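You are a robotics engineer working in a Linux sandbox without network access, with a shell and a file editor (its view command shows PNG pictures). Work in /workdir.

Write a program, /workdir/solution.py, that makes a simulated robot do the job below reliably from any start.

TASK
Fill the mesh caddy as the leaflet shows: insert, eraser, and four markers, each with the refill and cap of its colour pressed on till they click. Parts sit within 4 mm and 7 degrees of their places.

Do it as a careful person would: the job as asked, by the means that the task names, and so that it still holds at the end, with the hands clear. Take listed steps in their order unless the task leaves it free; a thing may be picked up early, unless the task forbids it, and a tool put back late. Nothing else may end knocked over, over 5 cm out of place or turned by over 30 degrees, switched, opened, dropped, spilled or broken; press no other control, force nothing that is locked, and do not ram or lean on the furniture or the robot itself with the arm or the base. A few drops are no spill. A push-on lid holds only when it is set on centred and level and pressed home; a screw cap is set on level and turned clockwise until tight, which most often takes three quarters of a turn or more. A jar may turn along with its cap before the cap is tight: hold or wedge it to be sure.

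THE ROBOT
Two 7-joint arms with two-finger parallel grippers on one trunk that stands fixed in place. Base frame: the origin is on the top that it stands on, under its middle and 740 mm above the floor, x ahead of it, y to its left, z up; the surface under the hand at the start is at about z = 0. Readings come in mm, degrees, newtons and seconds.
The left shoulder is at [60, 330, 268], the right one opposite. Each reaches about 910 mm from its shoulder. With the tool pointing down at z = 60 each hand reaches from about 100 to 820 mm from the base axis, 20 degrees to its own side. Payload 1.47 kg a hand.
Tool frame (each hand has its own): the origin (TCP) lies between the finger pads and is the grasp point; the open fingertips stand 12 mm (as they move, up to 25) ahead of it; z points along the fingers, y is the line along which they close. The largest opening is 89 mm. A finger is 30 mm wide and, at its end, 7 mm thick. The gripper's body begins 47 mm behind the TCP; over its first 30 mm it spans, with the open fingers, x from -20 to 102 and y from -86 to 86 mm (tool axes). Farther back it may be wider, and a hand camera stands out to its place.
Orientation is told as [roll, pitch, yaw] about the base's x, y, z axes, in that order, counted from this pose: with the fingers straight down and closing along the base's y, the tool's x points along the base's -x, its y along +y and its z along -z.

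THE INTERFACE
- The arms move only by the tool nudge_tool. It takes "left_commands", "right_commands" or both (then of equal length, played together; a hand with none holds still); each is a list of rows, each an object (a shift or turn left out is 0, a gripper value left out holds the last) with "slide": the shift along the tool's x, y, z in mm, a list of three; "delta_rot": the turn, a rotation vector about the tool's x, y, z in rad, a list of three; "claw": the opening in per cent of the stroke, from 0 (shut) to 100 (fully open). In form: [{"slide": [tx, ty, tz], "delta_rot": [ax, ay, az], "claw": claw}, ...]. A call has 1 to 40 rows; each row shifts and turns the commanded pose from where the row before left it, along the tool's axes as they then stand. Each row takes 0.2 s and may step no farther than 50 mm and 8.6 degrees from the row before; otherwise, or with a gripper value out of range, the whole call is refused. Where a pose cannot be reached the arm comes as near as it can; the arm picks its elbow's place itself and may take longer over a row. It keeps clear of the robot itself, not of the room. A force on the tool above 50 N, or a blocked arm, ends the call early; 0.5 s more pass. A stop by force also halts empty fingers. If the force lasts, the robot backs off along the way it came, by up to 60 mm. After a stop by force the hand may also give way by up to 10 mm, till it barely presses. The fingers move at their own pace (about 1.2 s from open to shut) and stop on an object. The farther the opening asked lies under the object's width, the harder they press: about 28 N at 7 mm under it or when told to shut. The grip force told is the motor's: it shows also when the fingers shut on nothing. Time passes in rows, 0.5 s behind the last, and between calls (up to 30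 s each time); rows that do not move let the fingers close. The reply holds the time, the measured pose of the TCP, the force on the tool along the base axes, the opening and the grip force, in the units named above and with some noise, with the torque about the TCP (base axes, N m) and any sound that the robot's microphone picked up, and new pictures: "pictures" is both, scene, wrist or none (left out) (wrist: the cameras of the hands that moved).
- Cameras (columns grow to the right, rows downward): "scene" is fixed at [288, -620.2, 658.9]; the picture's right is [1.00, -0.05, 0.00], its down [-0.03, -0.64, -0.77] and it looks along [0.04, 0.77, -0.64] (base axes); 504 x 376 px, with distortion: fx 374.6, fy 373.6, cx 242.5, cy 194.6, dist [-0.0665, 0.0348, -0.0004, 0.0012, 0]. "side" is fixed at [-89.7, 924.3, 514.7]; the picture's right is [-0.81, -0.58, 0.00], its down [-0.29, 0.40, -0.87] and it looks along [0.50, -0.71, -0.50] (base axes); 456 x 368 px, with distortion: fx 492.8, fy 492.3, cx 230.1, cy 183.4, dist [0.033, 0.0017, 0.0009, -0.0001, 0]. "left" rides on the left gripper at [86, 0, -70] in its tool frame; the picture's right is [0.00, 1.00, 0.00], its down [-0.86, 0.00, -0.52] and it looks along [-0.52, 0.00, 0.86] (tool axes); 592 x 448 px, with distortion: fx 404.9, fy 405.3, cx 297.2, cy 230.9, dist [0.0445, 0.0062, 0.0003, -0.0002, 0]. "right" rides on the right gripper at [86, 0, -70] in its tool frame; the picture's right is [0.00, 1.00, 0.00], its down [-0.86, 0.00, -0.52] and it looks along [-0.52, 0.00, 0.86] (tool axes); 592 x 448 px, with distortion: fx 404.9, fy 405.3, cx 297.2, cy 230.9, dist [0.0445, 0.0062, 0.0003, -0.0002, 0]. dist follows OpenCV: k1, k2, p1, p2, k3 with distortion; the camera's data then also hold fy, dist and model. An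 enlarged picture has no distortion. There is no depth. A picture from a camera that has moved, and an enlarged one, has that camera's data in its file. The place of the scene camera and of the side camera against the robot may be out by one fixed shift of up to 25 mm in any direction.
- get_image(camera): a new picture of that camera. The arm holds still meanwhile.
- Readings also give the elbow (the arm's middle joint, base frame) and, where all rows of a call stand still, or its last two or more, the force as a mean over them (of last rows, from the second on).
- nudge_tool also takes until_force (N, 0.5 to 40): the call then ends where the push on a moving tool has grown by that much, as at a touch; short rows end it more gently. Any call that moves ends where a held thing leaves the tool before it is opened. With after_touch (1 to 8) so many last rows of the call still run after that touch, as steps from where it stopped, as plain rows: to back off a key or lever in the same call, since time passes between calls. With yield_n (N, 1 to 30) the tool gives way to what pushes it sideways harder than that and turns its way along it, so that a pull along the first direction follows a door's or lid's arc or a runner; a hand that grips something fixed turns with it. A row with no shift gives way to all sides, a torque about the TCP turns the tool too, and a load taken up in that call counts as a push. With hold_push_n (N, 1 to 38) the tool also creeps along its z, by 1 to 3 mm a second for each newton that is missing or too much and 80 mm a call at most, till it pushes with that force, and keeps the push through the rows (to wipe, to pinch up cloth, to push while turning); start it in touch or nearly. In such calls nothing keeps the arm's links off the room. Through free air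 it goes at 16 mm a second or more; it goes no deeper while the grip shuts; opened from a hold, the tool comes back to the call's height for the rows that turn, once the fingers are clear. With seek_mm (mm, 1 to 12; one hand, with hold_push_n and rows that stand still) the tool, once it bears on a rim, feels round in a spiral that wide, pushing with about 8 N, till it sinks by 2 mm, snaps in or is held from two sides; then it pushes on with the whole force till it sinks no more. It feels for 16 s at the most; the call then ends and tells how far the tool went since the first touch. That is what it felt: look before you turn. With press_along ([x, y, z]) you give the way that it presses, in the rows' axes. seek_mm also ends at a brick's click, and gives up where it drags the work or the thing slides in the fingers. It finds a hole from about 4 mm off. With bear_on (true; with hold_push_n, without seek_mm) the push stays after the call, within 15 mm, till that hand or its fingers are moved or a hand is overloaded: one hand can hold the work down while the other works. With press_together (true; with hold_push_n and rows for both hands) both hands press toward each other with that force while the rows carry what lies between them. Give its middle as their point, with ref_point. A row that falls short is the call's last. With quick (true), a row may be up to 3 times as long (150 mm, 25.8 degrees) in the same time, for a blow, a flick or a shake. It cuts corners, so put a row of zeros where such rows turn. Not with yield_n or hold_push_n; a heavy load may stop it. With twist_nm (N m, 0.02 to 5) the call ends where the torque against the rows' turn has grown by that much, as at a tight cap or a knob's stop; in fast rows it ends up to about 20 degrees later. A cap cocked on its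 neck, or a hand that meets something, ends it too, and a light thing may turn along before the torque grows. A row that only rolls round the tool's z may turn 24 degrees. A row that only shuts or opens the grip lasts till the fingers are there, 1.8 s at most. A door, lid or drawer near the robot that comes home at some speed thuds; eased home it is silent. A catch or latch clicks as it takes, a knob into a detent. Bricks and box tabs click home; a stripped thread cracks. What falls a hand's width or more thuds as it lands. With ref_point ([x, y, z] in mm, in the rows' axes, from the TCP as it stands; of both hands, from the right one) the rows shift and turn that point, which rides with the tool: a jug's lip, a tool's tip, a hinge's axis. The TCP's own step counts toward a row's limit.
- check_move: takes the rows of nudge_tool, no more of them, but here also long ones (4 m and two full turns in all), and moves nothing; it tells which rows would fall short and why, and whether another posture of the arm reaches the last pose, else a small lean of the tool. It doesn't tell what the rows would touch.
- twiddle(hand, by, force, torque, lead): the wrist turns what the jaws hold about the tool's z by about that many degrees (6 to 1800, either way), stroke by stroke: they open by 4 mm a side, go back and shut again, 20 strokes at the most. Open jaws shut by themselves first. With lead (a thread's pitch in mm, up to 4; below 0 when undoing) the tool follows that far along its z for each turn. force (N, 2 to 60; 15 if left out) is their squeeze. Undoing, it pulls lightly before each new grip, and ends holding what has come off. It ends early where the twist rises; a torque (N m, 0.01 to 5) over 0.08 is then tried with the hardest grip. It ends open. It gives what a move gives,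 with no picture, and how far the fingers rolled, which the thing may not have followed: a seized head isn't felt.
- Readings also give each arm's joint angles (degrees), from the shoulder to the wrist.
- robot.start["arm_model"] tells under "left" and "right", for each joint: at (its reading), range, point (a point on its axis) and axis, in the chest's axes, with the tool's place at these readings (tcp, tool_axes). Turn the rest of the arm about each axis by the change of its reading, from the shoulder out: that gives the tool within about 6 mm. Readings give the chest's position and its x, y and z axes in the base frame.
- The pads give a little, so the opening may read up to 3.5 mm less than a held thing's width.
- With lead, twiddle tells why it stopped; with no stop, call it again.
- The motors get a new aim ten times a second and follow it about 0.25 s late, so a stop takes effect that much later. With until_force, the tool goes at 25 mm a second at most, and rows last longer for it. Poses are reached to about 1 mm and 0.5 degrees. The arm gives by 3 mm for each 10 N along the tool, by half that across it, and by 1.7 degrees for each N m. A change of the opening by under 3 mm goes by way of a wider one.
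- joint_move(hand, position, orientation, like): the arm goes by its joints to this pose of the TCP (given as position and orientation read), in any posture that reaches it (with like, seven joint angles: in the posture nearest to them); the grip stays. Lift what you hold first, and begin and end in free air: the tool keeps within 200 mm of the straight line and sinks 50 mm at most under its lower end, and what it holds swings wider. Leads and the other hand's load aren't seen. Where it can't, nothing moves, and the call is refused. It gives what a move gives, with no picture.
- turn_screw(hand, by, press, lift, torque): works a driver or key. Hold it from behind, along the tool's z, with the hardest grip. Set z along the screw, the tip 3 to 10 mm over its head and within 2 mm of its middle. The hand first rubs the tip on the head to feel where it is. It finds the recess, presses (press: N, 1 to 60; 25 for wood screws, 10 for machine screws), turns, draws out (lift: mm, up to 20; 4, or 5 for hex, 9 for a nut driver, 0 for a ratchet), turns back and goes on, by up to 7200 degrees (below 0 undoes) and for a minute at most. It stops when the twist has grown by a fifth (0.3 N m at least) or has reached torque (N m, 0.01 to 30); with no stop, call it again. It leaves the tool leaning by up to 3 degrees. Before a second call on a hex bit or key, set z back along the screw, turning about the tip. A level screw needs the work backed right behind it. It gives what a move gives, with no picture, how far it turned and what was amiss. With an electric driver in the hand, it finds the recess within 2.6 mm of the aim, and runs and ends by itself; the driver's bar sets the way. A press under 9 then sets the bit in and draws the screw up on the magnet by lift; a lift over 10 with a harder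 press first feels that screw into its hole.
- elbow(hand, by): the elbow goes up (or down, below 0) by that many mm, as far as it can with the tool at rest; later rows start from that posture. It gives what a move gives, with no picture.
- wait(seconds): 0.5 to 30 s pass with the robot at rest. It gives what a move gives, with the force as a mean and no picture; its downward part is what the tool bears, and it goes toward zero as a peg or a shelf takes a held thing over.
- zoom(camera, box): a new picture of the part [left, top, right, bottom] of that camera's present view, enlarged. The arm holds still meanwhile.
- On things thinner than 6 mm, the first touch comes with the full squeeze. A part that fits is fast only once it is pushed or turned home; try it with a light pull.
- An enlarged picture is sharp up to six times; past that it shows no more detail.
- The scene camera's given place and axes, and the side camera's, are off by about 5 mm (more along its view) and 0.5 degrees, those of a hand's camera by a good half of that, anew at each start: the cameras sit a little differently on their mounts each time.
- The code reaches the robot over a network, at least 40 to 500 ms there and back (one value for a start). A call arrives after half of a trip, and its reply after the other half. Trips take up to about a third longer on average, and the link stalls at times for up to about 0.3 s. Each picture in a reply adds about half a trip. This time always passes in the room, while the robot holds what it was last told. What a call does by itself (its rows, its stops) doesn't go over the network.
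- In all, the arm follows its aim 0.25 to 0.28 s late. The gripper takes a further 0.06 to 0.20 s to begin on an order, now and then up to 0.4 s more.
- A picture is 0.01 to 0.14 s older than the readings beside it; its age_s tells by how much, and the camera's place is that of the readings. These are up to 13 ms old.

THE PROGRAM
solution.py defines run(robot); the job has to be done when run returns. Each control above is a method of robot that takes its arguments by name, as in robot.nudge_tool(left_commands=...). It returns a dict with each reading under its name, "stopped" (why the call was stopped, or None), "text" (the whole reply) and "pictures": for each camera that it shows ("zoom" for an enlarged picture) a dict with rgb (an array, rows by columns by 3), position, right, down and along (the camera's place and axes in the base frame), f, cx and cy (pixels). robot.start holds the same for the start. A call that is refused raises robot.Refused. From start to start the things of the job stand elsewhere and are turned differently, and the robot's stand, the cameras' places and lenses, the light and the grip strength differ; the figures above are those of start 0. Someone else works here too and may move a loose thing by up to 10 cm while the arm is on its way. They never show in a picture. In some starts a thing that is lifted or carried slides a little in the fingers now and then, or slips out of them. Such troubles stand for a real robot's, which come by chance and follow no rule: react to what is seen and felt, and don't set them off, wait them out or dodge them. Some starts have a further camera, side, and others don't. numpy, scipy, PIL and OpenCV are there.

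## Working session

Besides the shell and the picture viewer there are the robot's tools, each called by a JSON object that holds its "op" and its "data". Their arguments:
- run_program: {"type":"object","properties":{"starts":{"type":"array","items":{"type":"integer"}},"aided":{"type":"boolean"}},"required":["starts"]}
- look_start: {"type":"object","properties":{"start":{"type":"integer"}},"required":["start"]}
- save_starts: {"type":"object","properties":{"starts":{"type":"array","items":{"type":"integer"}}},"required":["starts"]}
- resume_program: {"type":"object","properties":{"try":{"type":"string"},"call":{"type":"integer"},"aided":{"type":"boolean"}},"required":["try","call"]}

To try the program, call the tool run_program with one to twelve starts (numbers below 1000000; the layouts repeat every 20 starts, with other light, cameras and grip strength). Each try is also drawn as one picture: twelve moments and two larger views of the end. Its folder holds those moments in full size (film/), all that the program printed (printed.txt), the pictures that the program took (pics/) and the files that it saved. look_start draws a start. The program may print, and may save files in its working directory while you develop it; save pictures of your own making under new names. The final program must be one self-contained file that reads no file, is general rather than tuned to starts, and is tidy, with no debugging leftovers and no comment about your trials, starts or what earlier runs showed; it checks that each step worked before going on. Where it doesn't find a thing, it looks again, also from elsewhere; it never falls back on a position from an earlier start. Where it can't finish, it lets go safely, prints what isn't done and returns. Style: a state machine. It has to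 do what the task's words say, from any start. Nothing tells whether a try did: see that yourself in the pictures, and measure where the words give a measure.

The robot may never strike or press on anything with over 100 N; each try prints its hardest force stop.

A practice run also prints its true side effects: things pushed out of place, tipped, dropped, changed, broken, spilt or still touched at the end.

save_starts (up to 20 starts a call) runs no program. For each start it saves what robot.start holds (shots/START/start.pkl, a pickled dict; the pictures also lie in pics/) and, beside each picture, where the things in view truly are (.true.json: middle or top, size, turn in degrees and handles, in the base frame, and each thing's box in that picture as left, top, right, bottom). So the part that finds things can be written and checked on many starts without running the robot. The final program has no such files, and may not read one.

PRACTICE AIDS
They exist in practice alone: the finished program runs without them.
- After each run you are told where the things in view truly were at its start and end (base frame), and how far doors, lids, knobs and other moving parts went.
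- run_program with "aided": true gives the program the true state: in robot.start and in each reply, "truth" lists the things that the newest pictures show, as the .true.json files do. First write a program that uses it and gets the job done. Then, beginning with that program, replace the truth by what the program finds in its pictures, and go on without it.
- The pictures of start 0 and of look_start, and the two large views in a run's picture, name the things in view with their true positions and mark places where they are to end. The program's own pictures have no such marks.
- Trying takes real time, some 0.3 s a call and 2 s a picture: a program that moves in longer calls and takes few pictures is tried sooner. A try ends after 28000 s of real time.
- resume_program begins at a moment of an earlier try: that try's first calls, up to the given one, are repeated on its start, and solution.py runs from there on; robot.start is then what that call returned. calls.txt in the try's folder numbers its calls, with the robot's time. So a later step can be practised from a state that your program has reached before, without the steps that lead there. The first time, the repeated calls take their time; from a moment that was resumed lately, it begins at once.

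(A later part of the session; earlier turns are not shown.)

{"op": "run_program", "data": {"starts": [1040,2042,3043,4044,5046,6047,7048,8049,9051,10056,11045,12053], "aided": false}}

```text
start 1040: the program ran to its end; ended at 1386 s after 769 calls; force stops 0; side effects: none; picture: runs/026_start1040/film.png
truly, at the start (base frame, mm): mesh caddy middle [378.0, 79.0, 22.0], turned 40.0 degrees; pen insert middle [274.0, -200.0, 26.0], turned 177.0 degrees; board eraser middle [378.0, 556.0, 16.0], turned 22.0 degrees; black marker barrel middle [359.0, 315.0, 10.0], turned 102.0 degrees; red marker barrel middle [304.0, 459.0, 10.0], turned 106.0 degrees; blue marker barrel middle [294.0, 234.0, 10.0], turned 67.0 degrees; green marker barrel middle [266.0, 378.0, 10.0], turned 87.0 degrees; black refill middle [451.0, -144.0, 51.0], turned -85.0 degrees; black pen cap middle [222.0, 140.0, 23.0], turned 90.0 degrees; red refill middle [444.0, -60.0, 51.0], turned -85.0 degrees; red pen cap middle [237.0, 68.0, 23.0], turned -52.0 degrees; blue refill middle [455.0, -186.0, 51.0], turned -85.0 degrees; blue pen cap middle [388.0, -273.0, 23.0], turned -37.0 degrees; green refill middle [448.0, -102.0, 51.0], turned -85.0 degrees; green pen cap middle [126.0, 34.0, 23.0], turned -62.0 degrees; board magnet box middle [635.0, 520.0, 30.0], turned -83.0 degrees
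truly, at the end (base frame, mm): mesh caddy middle [379.0, 80.0, 22.0], turned 40.0 degrees; pen insert middle [358.0, 105.0, 30.0], turned -140.0 degrees; board eraser middle [397.0, 58.0, 20.0], turned -140.0 degrees; black marker barrel middle [317.0, 71.0, 52.0], turned 85.0 degrees; red marker barrel middle [344.0, 93.0, 52.0], turned 83.0 degrees; blue marker barrel middle [371.0, 115.0, 52.0], turned 97.0 degrees; green marker barrel middle [398.0, 139.0, 52.0], turned 144.0 degrees; black refill middle [317.0, 71.0, 80.0], turned -51.0 degrees; black pen cap middle [317.0, 71.0, 112.0], turned 72.0 degrees; red refill middle [344.0, 93.0, 80.0], turned -63.0 degrees; red pen cap middle [344.0, 93.0, 112.0], turned -130.0 degrees; blue refill middle [371.0, 115.0, 80.0], turned -141.0 degrees; blue pen cap middle [371.0, 115.0, 112.0], turned -28.0 degrees; green refill middle [398.0, 139.0, 80.0], turned 39.0 degrees; green pen cap middle [398.0, 139.0, 112.0], turned -37.0 degrees
Setback: the red cap is not where it was.
The caddy is filled.

start 2042: the program ran to its end; ended at 1099 s after 729 calls; force stops 0; side effects: none; picture: runs/026_start2042/film.png
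truly, at the start (base frame, mm): mesh caddy middle [327.0, -63.0, 22.0], turned 105.0 degrees; pen insert middle [429.0, -271.0, 26.0], turned -86.0 degrees; board eraser middle [452.0, 212.0, 16.0], turned 138.0 degrees; black marker barrel middle [285.0, 154.0, 10.0], turned 89.0 degrees; red marker barrel middle [336.0, 327.0, 10.0], turned 112.0 degrees; blue marker barrel middle [280.0, 94.0, 10.0], turned 110.0 degrees; green marker barrel middle [297.0, 244.0, 10.0], turned 102.0 degrees; black refill middle [341.0, -279.0, 51.0], turned -84.0 degrees; black pen cap middle [172.0, -325.0, 11.0], turned 74.0 degrees; red refill middle [332.0, -195.0, 51.0], turned -84.0 degrees; red pen cap middle [426.0, -455.0, 23.0], turned -133.0 degrees; blue refill middle [345.0, -320.0, 51.0], turned -84.0 degrees; blue pen cap middle [201.0, -261.0, 23.0], turned 118.0 degrees; green refill middle [337.0, -237.0, 51.0], turned -84.0 degrees; green pen cap middle [135.0, -88.0, 23.0], turned -128.0 degrees; refill rack middle [339.0, -258.0, 18.0], turned -84.0 degrees
truly, at the end (base frame, mm): mesh caddy middle [327.0, -63.0, 22.0], turned 105.0 degrees; pen insert middle [295.0, -71.0, 30.0], turned -76.0 degrees; board eraser middle [355.0, -57.0, 20.0], turned 105.0 degrees; black marker barrel middle [308.0, -123.0, 52.0], turned -137.0 degrees; red marker barrel middle [300.0, -88.0, 52.0], turned -107.0 degrees; blue marker barrel middle [292.0, -54.0, 52.0], turned -104.0 degrees; green marker barrel middle [283.0, -19.0, 52.0], turned -107.0 degrees; black refill middle [308.0, -123.0, 80.0], turned -48.0 degrees; black pen cap middle [308.0, -123.0, 112.0], turned 150.0 degrees; red refill middle [300.0, -88.0, 80.0], turned -58.0 degrees; red pen cap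 middle [300.0, -88.0, 112.0], turned -88.0 degrees; blue refill middle [292.0, -54.0, 80.0], turned -75.0 degrees; blue pen cap middle [292.0, -54.0, 112.0], turned 17.0 degrees; green refill middle [283.0, -19.0, 80.0], turned -76.0 degrees; green pen cap middle [283.0, -19.0, 112.0], turned -175.0 degrees
Setback: the right arm finds no way to the work.
The caddy is filled.

start 3043: the program ran to its end; ended at 1082 s after 703 calls; force stops 0; side effects: none; picture: runs/026_start3043/film.png
truly, at the start (base frame, mm): mesh caddy middle [351.0, -39.0, 22.0], turned 89.0 degrees; pen insert middle [492.0, -248.0, 26.0], turned -91.0 degrees; board eraser middle [468.0, 170.0, 16.0], turned 68.0 degrees; black marker barrel middle [352.0, 218.0, 10.0], turned 83.0 degrees; red marker barrel middle [320.0, 345.0, 10.0], turned 81.0 degrees; blue marker barrel middle [268.0, 95.0, 10.0], turned 113.0 degrees; green marker barrel middle [222.0, 212.0, 10.0], turned 68.0 degrees; black refill middle [348.0, -300.0, 51.0], turned -95.0 degrees; black pen cap middle [171.0, -387.0, 23.0], turned -178.0 degrees; red refill middle [355.0, -216.0, 51.0], turned -95.0 degrees; red pen cap middle [183.0, 4.0, 23.0], turned 138.0 degrees; blue refill middle [345.0, -342.0, 51.0], turned -95.0 degrees; blue pen cap middle [220.0, -280.0, 23.0], turned -97.0 degrees; green refill middle [352.0, -258.0, 51.0], turned -95.0 degrees; green pen cap middle [248.0, -106.0, 23.0], turned -172.0 degrees; refill rack middle [350.0, -279.0, 18.0], turned -95.0 degrees
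truly, at the end (base frame, mm): mesh caddy middle [351.0, -39.0, 22.0], turned 89.0 degrees; pen insert middle [319.0, -39.0, 30.0], turned -91.0 degrees; board eraser middle [380.0, -38.0, 20.0], turned 89.0 degrees; black marker barrel middle [318.0, -91.0, 52.0], turned -136.0 degrees; red marker barrel middle [318.0, -56.0, 52.0], turned -107.0 degrees; blue marker barrel middle [319.0, -20.0, 52.0], turned -105.0 degrees; green marker barrel middle [320.0, 15.0, 52.0], turned -62.0 degrees; black refill middle [318.0, -91.0, 80.0], turned -60.0 degrees; black pen cap middle [318.0, -91.0, 112.0], turned 136.0 degrees; red refill middle [318.0, -56.0, 80.0], turned -67.0 degrees; red pen cap middle [318.0, -56.0, 112.0], turned 168.0 degrees; blue refill middle [319.0, -20.0, 80.0], turned -91.0 degrees; blue pen cap middle [319.0, -20.0, 112.0], turned -23.0 degrees; green refill middle [320.0, 15.0, 80.0], turned -93.0 degrees; green pen cap middle [320.0, 15.0, 112.0], turned 147.0 degrees
The caddy is filled.

start 4044: the program ran to its end; ended at 1081 s after 700 calls; force stops 0; side effects: none; picture: runs/026_start4044/film.png
truly, at the start (base frame, mm): mesh caddy middle [270.0, 8.0, 22.0], turned 82.0 degrees; pen insert middle [467.0, -136.0, 26.0], turned 89.0 degrees; board eraser middle [486.0, 26.0, 16.0], turned 127.0 degrees; black marker barrel middle [346.0, 202.0, 10.0], turned 90.0 degrees; red marker barrel middle [417.0, 377.0, 10.0], turned 68.0 degrees; blue marker barrel middle [357.0, 148.0, 10.0], turned 90.0 degrees; green marker barrel middle [351.0, 268.0, 10.0], turned 72.0 degrees; black refill middle [349.0, -229.0, 51.0], turned -93.0 degrees; black pen cap middle [109.0, -133.0, 23.0], turned -28.0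 degrees; red refill middle [354.0, -145.0, 51.0], turned -93.0 degrees; red pen cap middle [274.0, -280.0, 23.0], turned -83.0 degrees; blue refill middle [347.0, -271.0, 51.0], turned -93.0 degrees; blue pen cap middle [322.0, -441.0, 23.0], turned -79.0 degrees; green refill middle [351.0, -187.0, 51.0], turned -93.0 degrees; green pen cap middle [280.0, -323.0, 23.0], turned 88.0 degrees; leaflet middle [657.0, 77.0, 133.0], turned -89.0 degrees
truly, at the end (base frame, mm): mesh caddy middle [270.0, 8.0, 22.0], turned 82.0 degrees; pen insert middle [236.0, 12.0, 30.0], turned 82.0 degrees; board eraser middle [298.0, 4.0, 20.0], turned 83.0 degrees; black marker barrel middle [230.0, -41.0, 52.0], turned -173.0 degrees; red marker barrel middle [235.0, -6.0, 52.0], turned -112.0 degrees; blue marker barrel middle [240.0, 29.0, 52.0], turned -125.0 degrees; green marker barrel middle [245.0, 66.0, 52.0], turned -113.0 degrees; black refill middle [230.0, -41.0, 80.0], turned -52.0 degrees; black pen cap middle [230.0, -41.0, 112.0], turned -5.0 degrees; red refill middle [235.0, -6.0, 80.0], turned -54.0 degrees; red pen cap middle [235.0, -6.0, 112.0], turned -14.0 degrees; blue refill middle [240.0, 29.0, 80.0], turned -93.0 degrees; blue pen cap middle [240.0, 29.0, 112.0], turned 16.0 degrees; green refill middle [245.0, 66.0, 80.0], turned -100.0 degrees; green pen cap middle [245.0, 66.0, 112.0], turned -175.0 degrees
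The caddy is filled.

start 5046: the program ran to its end; ended at 1125 s after 726 calls; force stops 0; side effects: none; picture: runs/026_start5046/film.png
truly, at the start (base frame, mm): mesh caddy middle [382.0, -21.0, 22.0], turned -78.0 degrees; pen insert middle [447.0, -259.0, 26.0], turned -86.0 degrees; board eraser middle [511.0, 240.0, 16.0], turned 61.0 degrees; black marker barrel middle [265.0, 220.0, 10.0], turned 101.0 degrees; red marker barrel middle [287.0, 361.0, 10.0], turned 113.0 degrees; blue marker barrel middle [216.0, 116.0, 10.0], turned 75.0 degrees; green marker barrel middle [325.0, 288.0, 10.0], turned 75.0 degrees; black refill middle [350.0, -266.0, 51.0], turned -90.0 degrees; black pen cap middle [167.0, -296.0, 23.0], turned 107.0 degrees; red refill middle [350.0, -182.0, 51.0], turned -90.0 degrees; red pen cap middle [178.0, -224.0, 23.0], turned 118.0 degrees; blue refill middle [350.0, -308.0, 51.0], turned -90.0 degrees; blue pen cap middle [285.0, -273.0, 23.0], turned 56.0 degrees; green refill middle [350.0, -224.0, 51.0], turned -90.0 degrees; green pen cap middle [440.0, -142.0, 23.0], turned -16.0 degrees; refill rack middle [350.0, -245.0, 18.0], turned -90.0 degrees
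truly, at the end (base frame, mm): mesh caddy middle [382.0, -21.0, 22.0], turned -78.0 degrees; pen insert middle [413.0, -16.0, 30.0], turned -78.0 degrees; board eraser middle [354.0, -27.0, 20.0], turned -78.0 degrees; black marker barrel middle [401.0, 38.0, 52.0], turned -93.0 degrees; red marker barrel middle [409.0, 2.0, 52.0], turned -94.0 degrees; blue marker barrel middle [416.0, -33.0, 52.0], turned -48.0 degrees; green marker barrel middle [423.0, -69.0, 52.0], turned -89.0 degrees; black refill middle [401.0, 38.0, 80.0], turned -78.0 degrees; black pen cap middle [401.0, 38.0, 112.0], turned -179.0 degrees; red refill middle [409.0, 2.0, 80.0], turned -79.0 degrees; red pen cap middle [409.0, 2.0, 112.0], turned -18.0 degrees; blue refill middle [416.0, -33.0, 80.0], turned -47.0 degrees; blue pen cap middle [416.0, -33.0, 112.0], turned -19.0 degrees; green refill middle [424.0, -69.0, 80.0], turned -75.0 degrees; green pen cap middle [424.0, -69.0, 112.0], turned -19.0 degrees
The caddy is filled.

start 6047: the program ran to its end; ended at 1081 s after 709 calls; force stops 0; side effects: none; picture: runs/026_start6047/film.png
truly, at the start (base frame, mm): mesh caddy middle [278.0, 17.0, 22.0], turned 61.0 degrees; pen insert middle [296.0, -175.0, 26.0], turned 167.0 degrees; board eraser middle [576.0, 242.0, 16.0], turned -101.0 degrees; black marker barrel middle [218.0, 220.0, 10.0], turned 97.0 degrees; red marker barrel middle [318.0, 345.0, 10.0], turned 108.0 degrees; blue marker barrel middle [367.0, 193.0, 10.0], turned 90.0 degrees; green marker barrel middle [417.0, 286.0, 10.0], turned 92.0 degrees; black refill middle [424.0, -254.0, 51.0], turned -98.0 degrees; black pen cap middle [466.0, -77.0, 23.0], turned 25.0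 degrees; red refill middle [435.0, -171.0, 51.0], turned -98.0 degrees; red pen cap middle [404.0, 12.0, 23.0], turned 148.0 degrees; blue refill middle [418.0, -296.0, 51.0], turned -98.0 degrees; blue pen cap middle [128.0, -241.0, 23.0], turned -94.0 degrees; green refill middle [430.0, -213.0, 51.0], turned -98.0 degrees; green pen cap middle [263.0, -312.0, 23.0], turned -155.0 degrees; refill rack middle [427.0, -233.0, 18.0], turned -98.0 degrees
truly, at the end (base frame, mm): mesh caddy middle [278.0, 17.0, 22.0], turned 61.0 degrees; pen insert middle [249.0, 32.0, 30.0], turned -119.0 degrees; board eraser middle [303.0, 3.0, 20.0], turned -119.0 degrees; black marker barrel middle [223.0, -14.0, 52.0], turned -177.0 degrees; red marker barrel middle [240.0, 18.0, 52.0], turned -132.0 degrees; blue marker barrel middle [258.0, 49.0, 52.0], turned -133.0 degrees; green marker barrel middle [275.0, 80.0, 52.0], turned -134.0 degrees; black refill middle [223.0, -14.0, 80.0], turned -42.0 degrees; black pen cap middle [223.0, -14.0, 112.0], turned 27.0 degrees; red refill middle [240.0, 18.0, 80.0], turned -48.0 degrees; red pen cap middle [240.0, 18.0, 112.0], turned 164.0 degrees; blue refill middle [258.0, 49.0, 80.0], turned -119.0 degrees; blue pen cap middle [258.0, 49.0, 112.0], turned -78.0 degrees; green refill middle [275.0, 80.0, 80.0], turned -120.0 degrees; green pen cap middle [275.0, 80.0, 112.0], turned -95.0 degrees
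The caddy is filled.

start 7048: the program ran to its end; ended at 1267 s after 800 calls; force stops 0; side effects: none; picture: runs/026_start7048/film.png
truly, at the start (base frame, mm): mesh caddy middle [399.0, -167.0, 22.0], turned 170.0 degrees; pen insert middle [226.0, -508.0, 26.0], turned 130.0 degrees; board eraser middle [479.0, 223.0, 16.0], turned -152.0 degrees; black marker barrel middle [392.0, 114.0, 10.0], turned 81.0 degrees; red marker barrel middle [297.0, 225.0, 10.0], turned 85.0 degrees; blue marker barrel middle [214.0, -25.0, 10.0], turned 115.0 degrees; green marker barrel middle [238.0, 144.0, 10.0], turned 107.0 degrees; black refill middle [407.0, -413.0, 51.0], turned -85.0 degrees; black pen cap middle [367.0, -20.0, 23.0], turned 155.0 degrees; red refill middle [399.0, -329.0, 51.0], turned -85.0 degrees; red pen cap middle [322.0, -410.0, 23.0], turned 78.0 degrees; blue refill middle [411.0, -455.0, 51.0], turned -85.0 degrees; blue pen cap middle [438.0, 51.0, 23.0], turned 91.0 degrees; green refill middle [403.0, -371.0, 51.0], turned -85.0 degrees; green pen cap middle [479.0, -320.0, 23.0], turned -37.0 degrees; refill rack middle [405.0, -392.0, 18.0], turned -85.0 degrees
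truly, at the end (base frame, mm): mesh caddy middle [399.0, -167.0, 22.0], turned 170.0 degrees; pen insert middle [393.0, -198.0, 30.0], turned 170.0 degrees; board eraser middle [403.0, -139.0, 20.0], turned 170.0 degrees; black marker barrel middle [447.0, -208.0, 52.0], turned -84.0 degrees; red marker barrel middle [411.0, -202.0, 52.0], turned 6.0 degrees; blue marker barrel middle [375.0, -196.0, 52.0], turned -10.0 degrees; green marker barrel middle [340.0, -189.0, 52.0], turned -10.0 degrees; black refill middle [447.0, -208.0, 80.0], turned -24.0 degrees; black pen cap middle [447.0, -208.0, 112.0], turned 146.0 degrees; red refill middle [411.0, -202.0, 80.0], turned 156.0 degrees; red pen cap middle [411.0, -202.0, 112.0], turned 84.0 degrees; blue refill middle [375.0, -196.0, 80.0], turned -39.0 degrees; blue pen cap middle [375.0, -196.0, 112.0], turned 53.0 degrees; green refill middle [340.0, -189.0, 80.0], turned -54.0 degrees; green pen cap middle [340.0, -189.0, 112.0], turned 147.0 degrees
Setback: a move of the right hand ended early.
Setback: the green cap is not in the green barrel.
The caddy is filled.

start 8049: the program ran to its end; ended at 1194 s after 678 calls; force stops 0; side effects: none; picture: runs/026_start8049/film.png
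truly, at the start (base frame, mm): mesh caddy middle [198.0, -78.0, 22.0], turned 5.0 degrees; pen insert middle [453.0, -219.0, 26.0], turned -113.0 degrees; board eraser middle [461.0, 317.0, 16.0], turned -176.0 degrees; black marker barrel middle [379.0, 215.0, 10.0], turned 100.0 degrees; red marker barrel middle [197.0, 314.0, 10.0], turned 115.0 degrees; blue marker barrel middle [327.0, 154.0, 10.0], turned 80.0 degrees; green marker barrel middle [206.0, 227.0, 10.0], turned 82.0 degrees; black refill middle [340.0, -280.0, 51.0], turned -68.0 degrees; black pen cap middle [336.0, -31.0, 23.0], turned -54.0 degrees; red refill middle [309.0, -202.0, 51.0], turned -68.0 degrees; red pen cap middle [416.0, 59.0, 23.0], turned -161.0 degrees; blue refill middle [356.0, -319.0, 51.0], turned -68.0 degrees; blue pen cap middle [243.0, 73.0, 23.0], turned -11.0 degrees; green refill middle [324.0, -241.0, 51.0], turned -68.0 degrees; green pen cap middle [241.0, -311.0, 23.0], turned -100.0 degrees; refill rack middle [332.0, -261.0, 18.0], turned -68.0 degrees
truly, at the end (base frame, mm): mesh caddy middle [198.0, -78.0, 22.0], turned 5.0 degrees; pen insert middle [196.0, -46.0, 30.0], turned -175.0 degrees; board eraser middle [201.0, -107.0, 20.0], turned -176.0 degrees; black marker barrel middle [143.0, -50.0, 52.0], turned 48.0 degrees; red marker barrel middle [178.0, -47.0, 52.0], turned 31.0 degrees; blue marker barrel middle [213.0, -44.0, 52.0], turned -41.0 degrees; green marker barrel middle [249.0, -42.0, 52.0], turned -116.0 degrees; black refill middle [143.0, -50.0, 80.0], turned -12.0 degrees; black pen cap middle [143.0, -50.0, 112.0], turned -34.0 degrees; red refill middle [178.0, -47.0, 80.0], turned -38.0 degrees; red pen cap middle [178.0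, -47.0, 112.0], turned -156.0 degrees; blue refill middle [213.0, -44.0, 80.0], turned 1.0 degrees; blue pen cap middle [213.0, -44.0, 112.0], turned -18.0 degrees; green refill middle [249.0, -42.0, 80.0], turned 4.0 degrees; green pen cap middle [249.0, -42.0, 112.0], turned -109.0 degrees
The caddy is filled.

start 9051: the program ran to its end; ended at 1332 s after 802 calls; force stops 0; side effects: none; picture: runs/026_start9051/film.png
truly, at the start (base frame, mm): mesh caddy middle [352.0, -66.0, 22.0], turned 166.0 degrees; pen insert middle [439.0, -272.0, 26.0], turned 59.0 degrees; board eraser middle [134.0, 68.0, 16.0], turned -145.0 degrees; black marker barrel middle [275.0, 106.0, 10.0], turned 84.0 degrees; red marker barrel middle [257.0, 242.0, 10.0], turned 103.0 degrees; blue marker barrel middle [433.0, 68.0, 10.0], turned 77.0 degrees; green marker barrel middle [389.0, 168.0, 10.0], turned 106.0 degrees; black refill middle [326.0, -304.0, 51.0], turned -91.0 degrees; black pen cap middle [235.0, -392.0, 23.0], turned -147.0 degrees; red refill middle [327.0, -220.0, 51.0], turned -91.0 degrees; red pen cap middle [112.0, -420.0, 23.0], turned 45.0 degrees; blue refill middle [325.0, -346.0, 51.0], turned -91.0 degrees; blue pen cap middle [420.0, -498.0, 23.0], turned -44.0 degrees; green refill middle [326.0, -262.0, 51.0], turned -91.0 degrees; green pen cap middle [196.0, -111.0, 23.0], turned 55.0 degrees; refill rack middle [326.0, -283.0, 18.0], turned -91.0 degrees
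truly, at the end (base frame, mm): mesh caddy middle [352.0, -66.0, 22.0], turned 166.0 degrees; pen insert middle [342.0, -98.0, 30.0], turned -14.0 degrees; board eraser middle [358.0, -39.0, 20.0], turned 166.0 degrees; black marker barrel middle [395.0, -109.0, 52.0], turned 31.0 degrees; red marker barrel middle [359.0, -102.0, 52.0], turned 15.0 degrees; blue marker barrel middle [325.0, -93.0, 52.0], turned 2.0 degrees; green marker barrel middle [290.0, -84.0, 52.0], turned 14.0 degrees; black refill middle [395.0, -109.0, 80.0], turned -14.0 degrees; black pen cap middle [395.0, -109.0, 112.0], turned -133.0 degrees; red refill middle [359.0, -102.0, 80.0], turned -19.0 degrees; red pen cap middle [359.0, -102.0, 112.0], turned -91.0 degrees; blue refill middle [325.0, -93.0, 80.0], turned -95.0 degrees; blue pen cap middle [325.0, -93.0, 112.0], turned 63.0 degrees; green refill middle [290.0, -84.0, 80.0], turned -107.0 degrees; green pen cap middle [290.0, -84.0, 112.0], turned 160.0 degrees
Setback: the right arm was stopped on its way.
Setback: the eraser is not in the caddy.
The caddy is filled.

start 10056: the program ran to its end; ended at 1069 s after 689 calls; force stops 0; side effects: none; picture: runs/026_start10056/film.png
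truly, at the start (base frame, mm): mesh caddy middle [151.0, -139.0, 22.0], turned -147.0 degrees; pen insert middle [387.0, -363.0, 26.0], turned -73.0 degrees; board eraser middle [383.0, -189.0, 16.0], turned 142.0 degrees; black marker barrel middle [308.0, 60.0, 10.0], turned 106.0 degrees; red marker barrel middle [330.0, 194.0, 10.0], turned 84.0 degrees; blue marker barrel middle [348.0, -27.0, 10.0], turned 84.0 degrees; green marker barrel middle [165.0, 15.0, 10.0], turned 94.0 degrees; black refill middle [255.0, -386.0, 51.0], turned -75.0 degrees; black pen cap middle [65.0, -442.0, 23.0], turned -73.0 degrees; red refill middle [233.0, -304.0, 51.0], turned -75.0 degrees; red pen cap middle [330.0, -98.0, 23.0], turned 139.0 degrees; blue refill middle [266.0, -426.0, 51.0], turned -75.0 degrees; blue pen cap middle [174.0, -362.0, 23.0], turned 27.0 degrees; green refill middle [244.0, -345.0, 51.0], turned -75.0 degrees; green pen cap middle [446.0, -543.0, 23.0], turned -62.0 degrees; leaflet middle [584.0, -187.0, 133.0], turned -93.0 degrees
truly, at the end (base frame, mm): mesh caddy middle [151.0, -139.0, 22.0], turned -147.0 degrees; pen insert middle [168.0, -167.0, 30.0], turned 32.0 degrees; board eraser middle [137.0, -113.0, 20.0], turned -147.0 degrees; black marker barrel middle [213.0, -138.0, 52.0], turned -115.0 degrees; red marker barrel middle [183.0, -157.0, 52.0], turned -115.0 degrees; blue marker barrel middle [154.0, -176.0, 52.0], turned -132.0 degrees; green marker barrel middle [122.0, -196.0, 52.0], turned -176.0 degrees; black refill middle [213.0, -138.0, 80.0], turned 19.0 degrees; black pen cap middle [213.0, -138.0, 112.0], turned 49.0 degrees; red refill middle [183.0, -157.0, 80.0], turned -71.0 degrees; red pen cap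 middle [183.0, -157.0, 112.0], turned 131.0 degrees; blue refill middle [154.0, -176.0, 80.0], turned -12.0 degrees; blue pen cap middle [154.0, -176.0, 112.0], turned 76.0 degrees; green refill middle [122.0, -196.0, 80.0], turned -26.0 degrees; green pen cap middle [122.0, -196.0, 112.0], turned 76.0 degrees
The caddy is filled.

start 11045: the program ran to its end; ended at 1130 s after 706 calls; force stops 0; side effects: none; picture: runs/026_start11045/film.png
truly, at the start (base frame, mm): mesh caddy middle [430.0, 103.0, 22.0], turned -69.0 degrees; pen insert middle [235.0, 141.0, 26.0], turned -153.0 degrees; board eraser middle [511.0, 359.0, 16.0], turned 32.0 degrees; black marker barrel middle [444.0, 258.0, 10.0], turned 102.0 degrees; red marker barrel middle [288.0, 448.0, 10.0], turned 105.0 degrees; blue marker barrel middle [278.0, 272.0, 10.0], turned 96.0 degrees; green marker barrel middle [237.0, 352.0, 10.0], turned 110.0 degrees; black refill middle [343.0, -172.0, 51.0], turned -94.0 degrees; black pen cap middle [127.0, -212.0, 23.0], turned -37.0 degrees; red refill middle [349.0, -88.0, 51.0], turned -94.0 degrees; red pen cap middle [485.0, -167.0, 23.0], turned -36.0 degrees; blue refill middle [340.0, -214.0, 51.0], turned -94.0 degrees; blue pen cap middle [164.0, -113.0, 23.0], turned -2.0 degrees; green refill middle [346.0, -130.0, 51.0], turned -94.0 degrees; green pen cap middle [439.0, -93.0, 23.0], turned -90.0 degrees; leaflet middle [643.0, 27.0, 133.0], turned -89.0 degrees
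truly, at the end (base frame, mm): mesh caddy middle [430.0, 103.0, 22.0], turned -69.0 degrees; pen insert middle [461.0, 113.0, 30.0], turned 111.0 degrees; board eraser middle [402.0, 93.0, 20.0], turned -69.0 degrees; black marker barrel middle [442.0, 164.0, 52.0], turned -68.0 degrees; red marker barrel middle [455.0, 131.0, 52.0], turned -85.0 degrees; blue marker barrel middle [467.0, 97.0, 52.0], turned -84.0 degrees; green marker barrel middle [481.0, 61.0, 52.0], turned 79.0 degrees; black refill middle [442.0, 164.0, 80.0], turned -69.0 degrees; black pen cap middle [442.0, 164.0, 112.0], turned -147.0 degrees; red refill middle [455.0, 131.0, 80.0], turned -71.0 degrees; red pen cap middle [455.0, 131.0, 112.0], turned -30.0 degrees; blue refill middle [467.0, 97.0, 80.0], turned -69.0 degrees; blue pen cap middle [467.0, 97.0, 112.0], turned -118.0 degrees; green refill middle [481.0, 61.0, 80.0], turned -83.0 degrees; green pen cap middle [481.0, 61.0, 112.0], turned -116.0 degrees
The caddy is filled.

start 12053: the program ran to its end; ended at 1260 s after 734 calls; force stops 0; side effects: none; picture: runs/026_start12053/film.png
truly, at the start (base frame, mm): mesh caddy middle [248.0, -62.0, 22.0], turned 144.0 degrees; pen insert middle [383.0, -312.0, 26.0], turned 104.0 degrees; board eraser middle [413.0, 256.0, 16.0], turned 135.0 degrees; black marker barrel middle [175.0, 153.0, 10.0], turned 87.0 degrees; red marker barrel middle [394.0, 138.0, 10.0], turned 58.0 degrees; blue marker barrel middle [273.0, 63.0, 10.0], turned 90.0 degrees; green marker barrel middle [179.0, 233.0, 10.0], turned 106.0 degrees; black refill middle [210.0, -333.0, 51.0], turned -75.0 degrees; black pen cap middle [342.0, -473.0, 23.0], turned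 67.0 degrees; red refill middle [189.0, -251.0, 51.0], turned -75.0 degrees; red pen cap middle [85.0, 17.0, 23.0], turned -155.0 degrees; blue refill middle [220.0, -373.0, 51.0], turned -75.0 degrees; blue pen cap middle [437.0, -112.0, 23.0], turned -59.0 degrees; green refill middle [199.0, -292.0, 51.0], turned -75.0 degrees; green pen cap middle [430.0, -189.0, 23.0], turned -21.0 degrees; leaflet middle [585.0, -78.0, 133.0], turned -95.0 degrees
truly, at the end (base frame, mm): mesh caddy middle [249.0, -62.0, 22.0], turned 144.0 degrees; pen insert middle [229.0, -89.0, 30.0], turned 144.0 degrees; board eraser middle [264.0, -40.0, 20.0], turned 144.0 degrees; black marker barrel middle [273.0, -121.0, 52.0], turned -140.0 degrees; red marker barrel middle [244.0, -100.0, 52.0], turned -52.0 degrees; blue marker barrel middle [215.0, -79.0, 52.0], turned -53.0 degrees; green marker barrel middle [186.0, -57.0, 52.0], turned -85.0 degrees; black refill middle [273.0, -121.0, 80.0], turned -64.0 degrees; black pen cap middle [273.0, -121.0, 112.0], turned 92.0 degrees; red refill middle [244.0, -100.0, 80.0], turned 38.0 degrees; red pen cap middle [244.0, -100.0, 112.0], turned 107.0 degrees; blue refill middle [215.0, -79.0, 80.0], turned -95.0 degrees; blue pen cap middle [215.0, -79.0, 112.0], turned -33.0 degrees; green refill middle [186.0, -57.0, 80.0], turned -18.0 degrees; green pen cap middle [186.0, -57.0, 112.0], turned 17.0 degrees
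Setback: the black cap is not where it was.
The caddy is filled.
```

```bash
cd /workdir; cp solution.py good_026.py; ls runs/026_start9051 runs/026_start9051/film; ls runs/026_start9051/pics | wc -l; grep -n -i -E "stop|left the" runs/026_start9051/calls.txt | head; tail -3 runs/026_start9051/calls.txt | cut -c1-250; cat /tmp/d0.txt /tmp/d1.txt | awk 'NF>2'; cat /tmp/d0.txt /tmp/d1.txt | wc -l
```

```text
runs/026_start9051:
calls.txt
film
film.png
pics
printed.txt
solution.py

runs/026_start9051/film:
00_0s.png
01_48s.png
02_96s.png
03_144s.png
04_202s.png
05_318s.png
06_448s.png
07_693s.png
08_812s.png
09_951s.png
10_1173s.png
11_1332s.png
266
800 1326.7 s nudge_tool
801 1329.3 s joint_move
802 1331.4 s joint_move
120 85s NOWAY red cap[56.0, -77.0, 11.0] caddy[354.0, 25.0, 22.0] 173
142 71s aside black barrel[419.0, 246.0, 10.0]
147 64s aside blue barrel[412.0, 155.0, 10.0]
159 53s aside red cap[176.0, -286.0, 11.0]
163 73s NOWAY red cap[183.0, -319.0, 11.0] caddy[149.0, -86.0, 22.0] 3
70
```

View /workdir/runs/026_start9051/film.png

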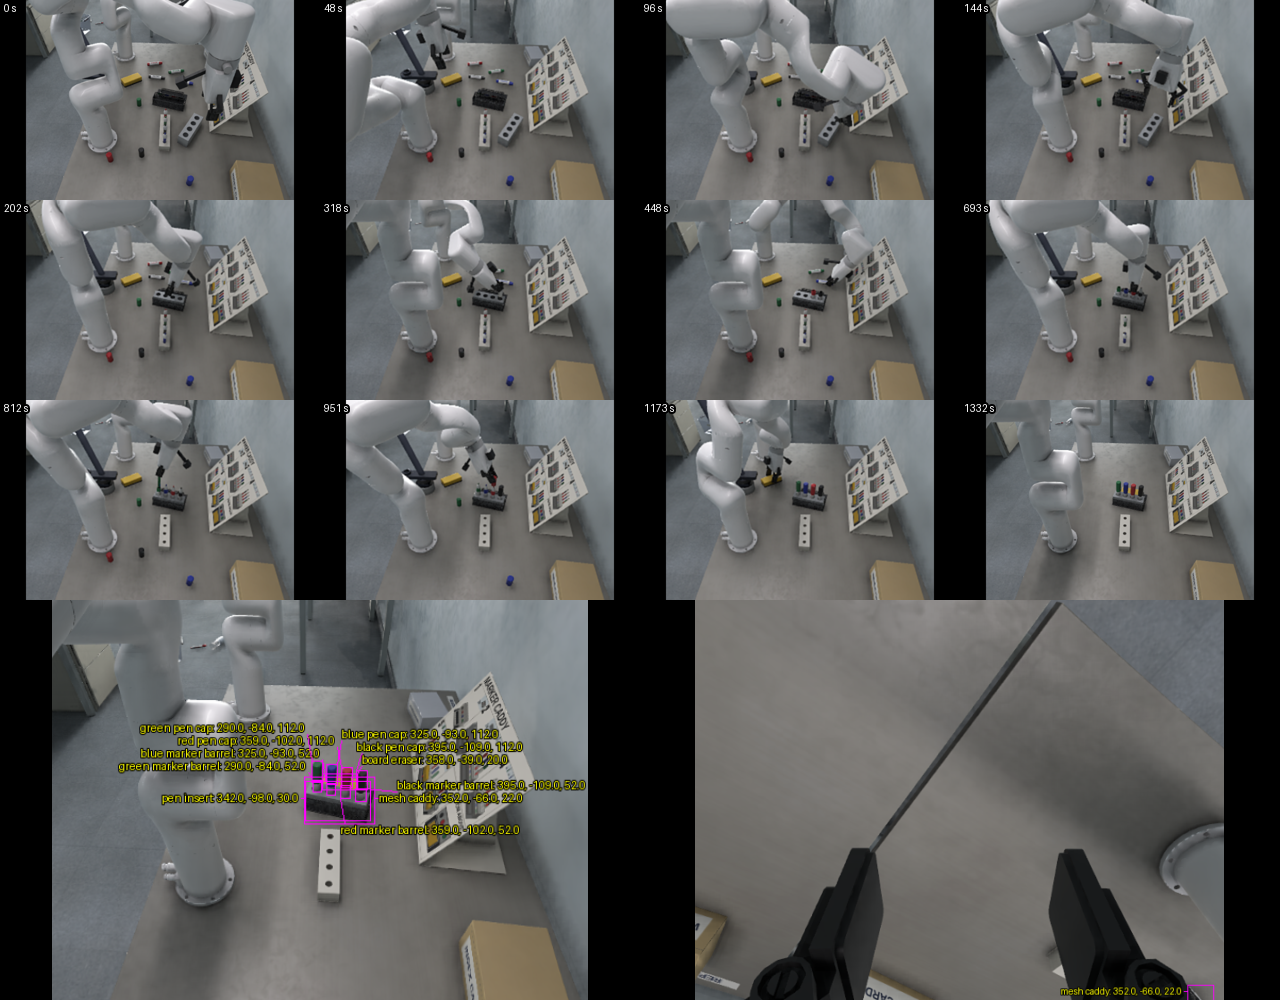

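```bash
cd /workdir && cat > endcheck.py <<'E'
"""stdin rows: start cx cy cyaw  ix iy iyaw  ex ey eyaw  + 4 x (x y) of the markers"""
import sys,numpy as np
for l in sys.stdin:
    v=list(map(float,l.split()))
    if not v: continue
    a=np.radians(v[3]); R=np.array([[np.cos(a),np.sin(a)],[-np.sin(a),np.cos(a)]]); f=lambda p,w:np.linalg.norm(R@(np.array(p)-v[1:3])-w)
    print(int(v[0]),f'insert {f(v[4:6],(0,32.4)):.1f} mm {(v[6]-v[3]+90)%180-90:.0f} deg, eraser {f(v[7:9],(0,-29.5)):.1f} mm {(v[9]-v[3]+90)%180-90:.0f} deg, markers',[round(float(f(v[10+2*i:12+2*i],(36*i-54,32.4))),1) for i in range(4)])
E
python3 endcheck.py <<'E'
1040 379 80 40 358 105 -140 397 58 -140 317 71 344 93 371 115 398 139
2042 327 -63 105 295 -71 -76 355 -57 105 308 -123 300 -88 292 -54 283 -19
3043 351 -39 89 319 -39 -91 380 -38 89 318 -91 318 -56 319 -20 320 15
4044 270 8 82 236 12 82 298 4 83 230 -41 235 -6 240 29 245 66
5046 382 -21 -78 413 -16 -78 354 -27 -78 401 38 409 2 416 -33 424 -69
6047 278 17 61 249 32 -119 303 3 -119 223 -14 240 18 258 49 275 80
7048 399 -167 170 393 -198 170 403 -139 170 447 -208 411 -202 375 -196 340 -189
8049 198 -78 5 196 -46 -175 201 -107 -176 143 -50 178 -47 213 -44 249 -42
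9051 352 -66 166 342 -98 -14 358 -39 166 395 -109 359 -102 325 -93 290 -84
10056 151 -139 -147 168 -167 32 137 -113 -147 213 -138 183 -157 154 -176 122 -196
11045 430 103 -69 461 113 111 402 93 -69 442 164 455 131 467 97 481 61
12053 249 -62 144 229 -89 144 264 -40 144 273 -121 244 -100 215 -79 186 -57
E
ls runs/026_start9051/pics | tail -50 | tr '\n' ' '; cat mont.py | head -20
```

```text
1040 insert 0.3 mm 0 deg, eraser 1.1 mm 0 deg, markers [0.9, 0.5, 1.7, 1.6]
2042 insert 0.8 mm -1 deg, eraser 1.7 mm 0 deg, markers [1.8, 0.9, 1.0, 1.3]
3043 insert 0.7 mm 0 deg, eraser 1.6 mm 0 deg, markers [1.5, 0.5, 0.4, 0.7]
4044 insert 2.0 mm 0 deg, eraser 1.2 mm 1 deg, markers [0.4, 0.8, 1.4, 0.4]
5046 insert 1.9 mm 0 deg, eraser 0.9 mm 0 deg, markers [1.6, 1.6, 1.8, 2.1]
6047 insert 1.0 mm 0 deg, eraser 0.9 mm 0 deg, markers [0.7, 1.4, 0.7, 0.8]
7048 insert 1.0 mm 0 deg, eraser 1.5 mm 0 deg, markers [0.5, 0.1, 0.7, 0.6]
8049 insert 0.9 mm 0 deg, eraser 0.6 mm -1 deg, markers [1.7, 0.8, 0.2, 1.0]
9051 insert 2.2 mm 0 deg, eraser 2.0 mm 0 deg, markers [2.2, 2.6, 1.7, 1.8]
10056 insert 1.0 mm -1 deg, eraser 2.4 mm 0 deg, markers [1.6, 1.0, 0.5, 1.4]
11045 insert 1.8 mm 0 deg, eraser 0.7 mm 0 deg, markers [1.5, 1.3, 0.9, 3.5]
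12053 insert 1.2 mm 0 deg, eraser 3.0 mm 0 deg, markers [1.2, 1.3, 1.4, 0.6]
719_zoom.json 719_zoom.png 722_zoom.json 722_zoom.png 740_zoom.json 740_zoom.png 745_zoom.json 745_zoom.png 748_zoom.json 748_zoom.png 751_zoom.json 751_zoom.png 756_zoom.json 756_zoom.png 759_zoom.json 759_zoom.png 775_zoom.json 775_zoom.png 781_zoom.json 781_zoom.png 785_zoom.json 785_zoom.png 788_zoom.json 788_zoom.png 791_zoom.json 791_zoom.png 798_zoom.json 798_zoom.png 801_zoom.json 801_zoom.png 804_zoom.json 804_zoom.png 812_zoom.json 812_zoom.png 815_zoom.json 815_zoom.png 818_zoom.json 818_zoom.png 823_zoom.json 823_zoom.png 826_zoom.json 826_zoom.png 841_zoom.json 841_zoom.png 845_zoom.json 845_zoom.png 848_zoom.json 848_zoom.png 859_zoom.json 859_zoom.png import sys,cv2,numpy as np
# mont.py out cols w files...
out,cols,w=sys.argv[1],int(sys.argv[2]),int(sys.argv[3]); fs=sys.argv[4:]
h=int(w*0.757); ims=[]
for f in fs:
    a=cv2.imread(f)
    if a is None: a=np.zeros((h,w,3),np.uint8)
    a=cv2.resize(a,(w,h),interpolation=cv2.INTER_AREA if a.shape[1]>w else cv2.INTER_CUBIC); cv2.putText(a,f.split('/')[-1][:-4],(3,14),0,0.5,(0,255,255),1); ims.append(a)
while len(ims)%cols: ims.append(ims[0]*0)
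cv2.imwrite(out,np.vstack([np.hstack(ims[i:i+cols]) for i in range(0,len(ims),cols)]))
```

```bash
cd /workdir && P=runs/026_start9051/pics; python3 mont.py v/a.png 4 400 $(ls $P/*.png | tail -20 | head -16); sed -n '672,700p' runs/026_start9051/calls.txt | tr '\n' ';'; echo; ls runs/026_start7048/pics/*.png | xargs -n1 basename | tr '\n' ' ' | sed 's/_zoom.png//g'
```

```text
672 1116.0 s nudge_tool;673 1116.9 s nudge_tool;674 1117.9 s nudge_tool;675 1118.8 s nudge_tool;676 1120.1 s nudge_tool;677 1121.1 s nudge_tool;678 1122.2 s nudge_tool;679 1123.3 s nudge_tool;680 1124.7 s nudge_tool;681 1127.4 s nudge_tool;682 1128.6 s wait;683 1128.9 s zoom;684 1130.2 s nudge_tool;685 1133.3 s nudge_tool;686 1135.1 s joint_move;687 1136.4 s wait;688 1136.6 s zoom;689 1141.6 s joint_move;690 1142.8 s wait;691 1143.1 s zoom;692 1145.9 s joint_move;693 1147.1 s wait;694 1147.3 s zoom;695 1153.3 s joint_move;696 1153.6 s check_move;697 1155.1 s nudge_tool;698 1156.4 s wait;699 1156.7 s zoom;700 1162.0 s nudge_tool;
000_left.png 000_right.png 000_scene.png 000_side.png 006 010 013 021 025 028 032 038 045 050 056 063 068 072 076 082 086 097 100 104 116 126 137 142 149 154 159 166 177 181 184 189 193 209 213 216 227 239 242 256 260 263 272 278 281 297 301 304 318 324 327 338 341 344 354 365 368 384 387 390 403 409 412 424 427 430 444 450 453 469 472 475 487 494 497 506 509 512 531 538 541 552 555 558 578 584 587 597 600 603 626 631 634 650 653 656 678 684 687 698 701 704 707 710 717 720 723 731 737 743 752 756 773 776 779 800 806 809 812 817 820 835 839 842 855 
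```

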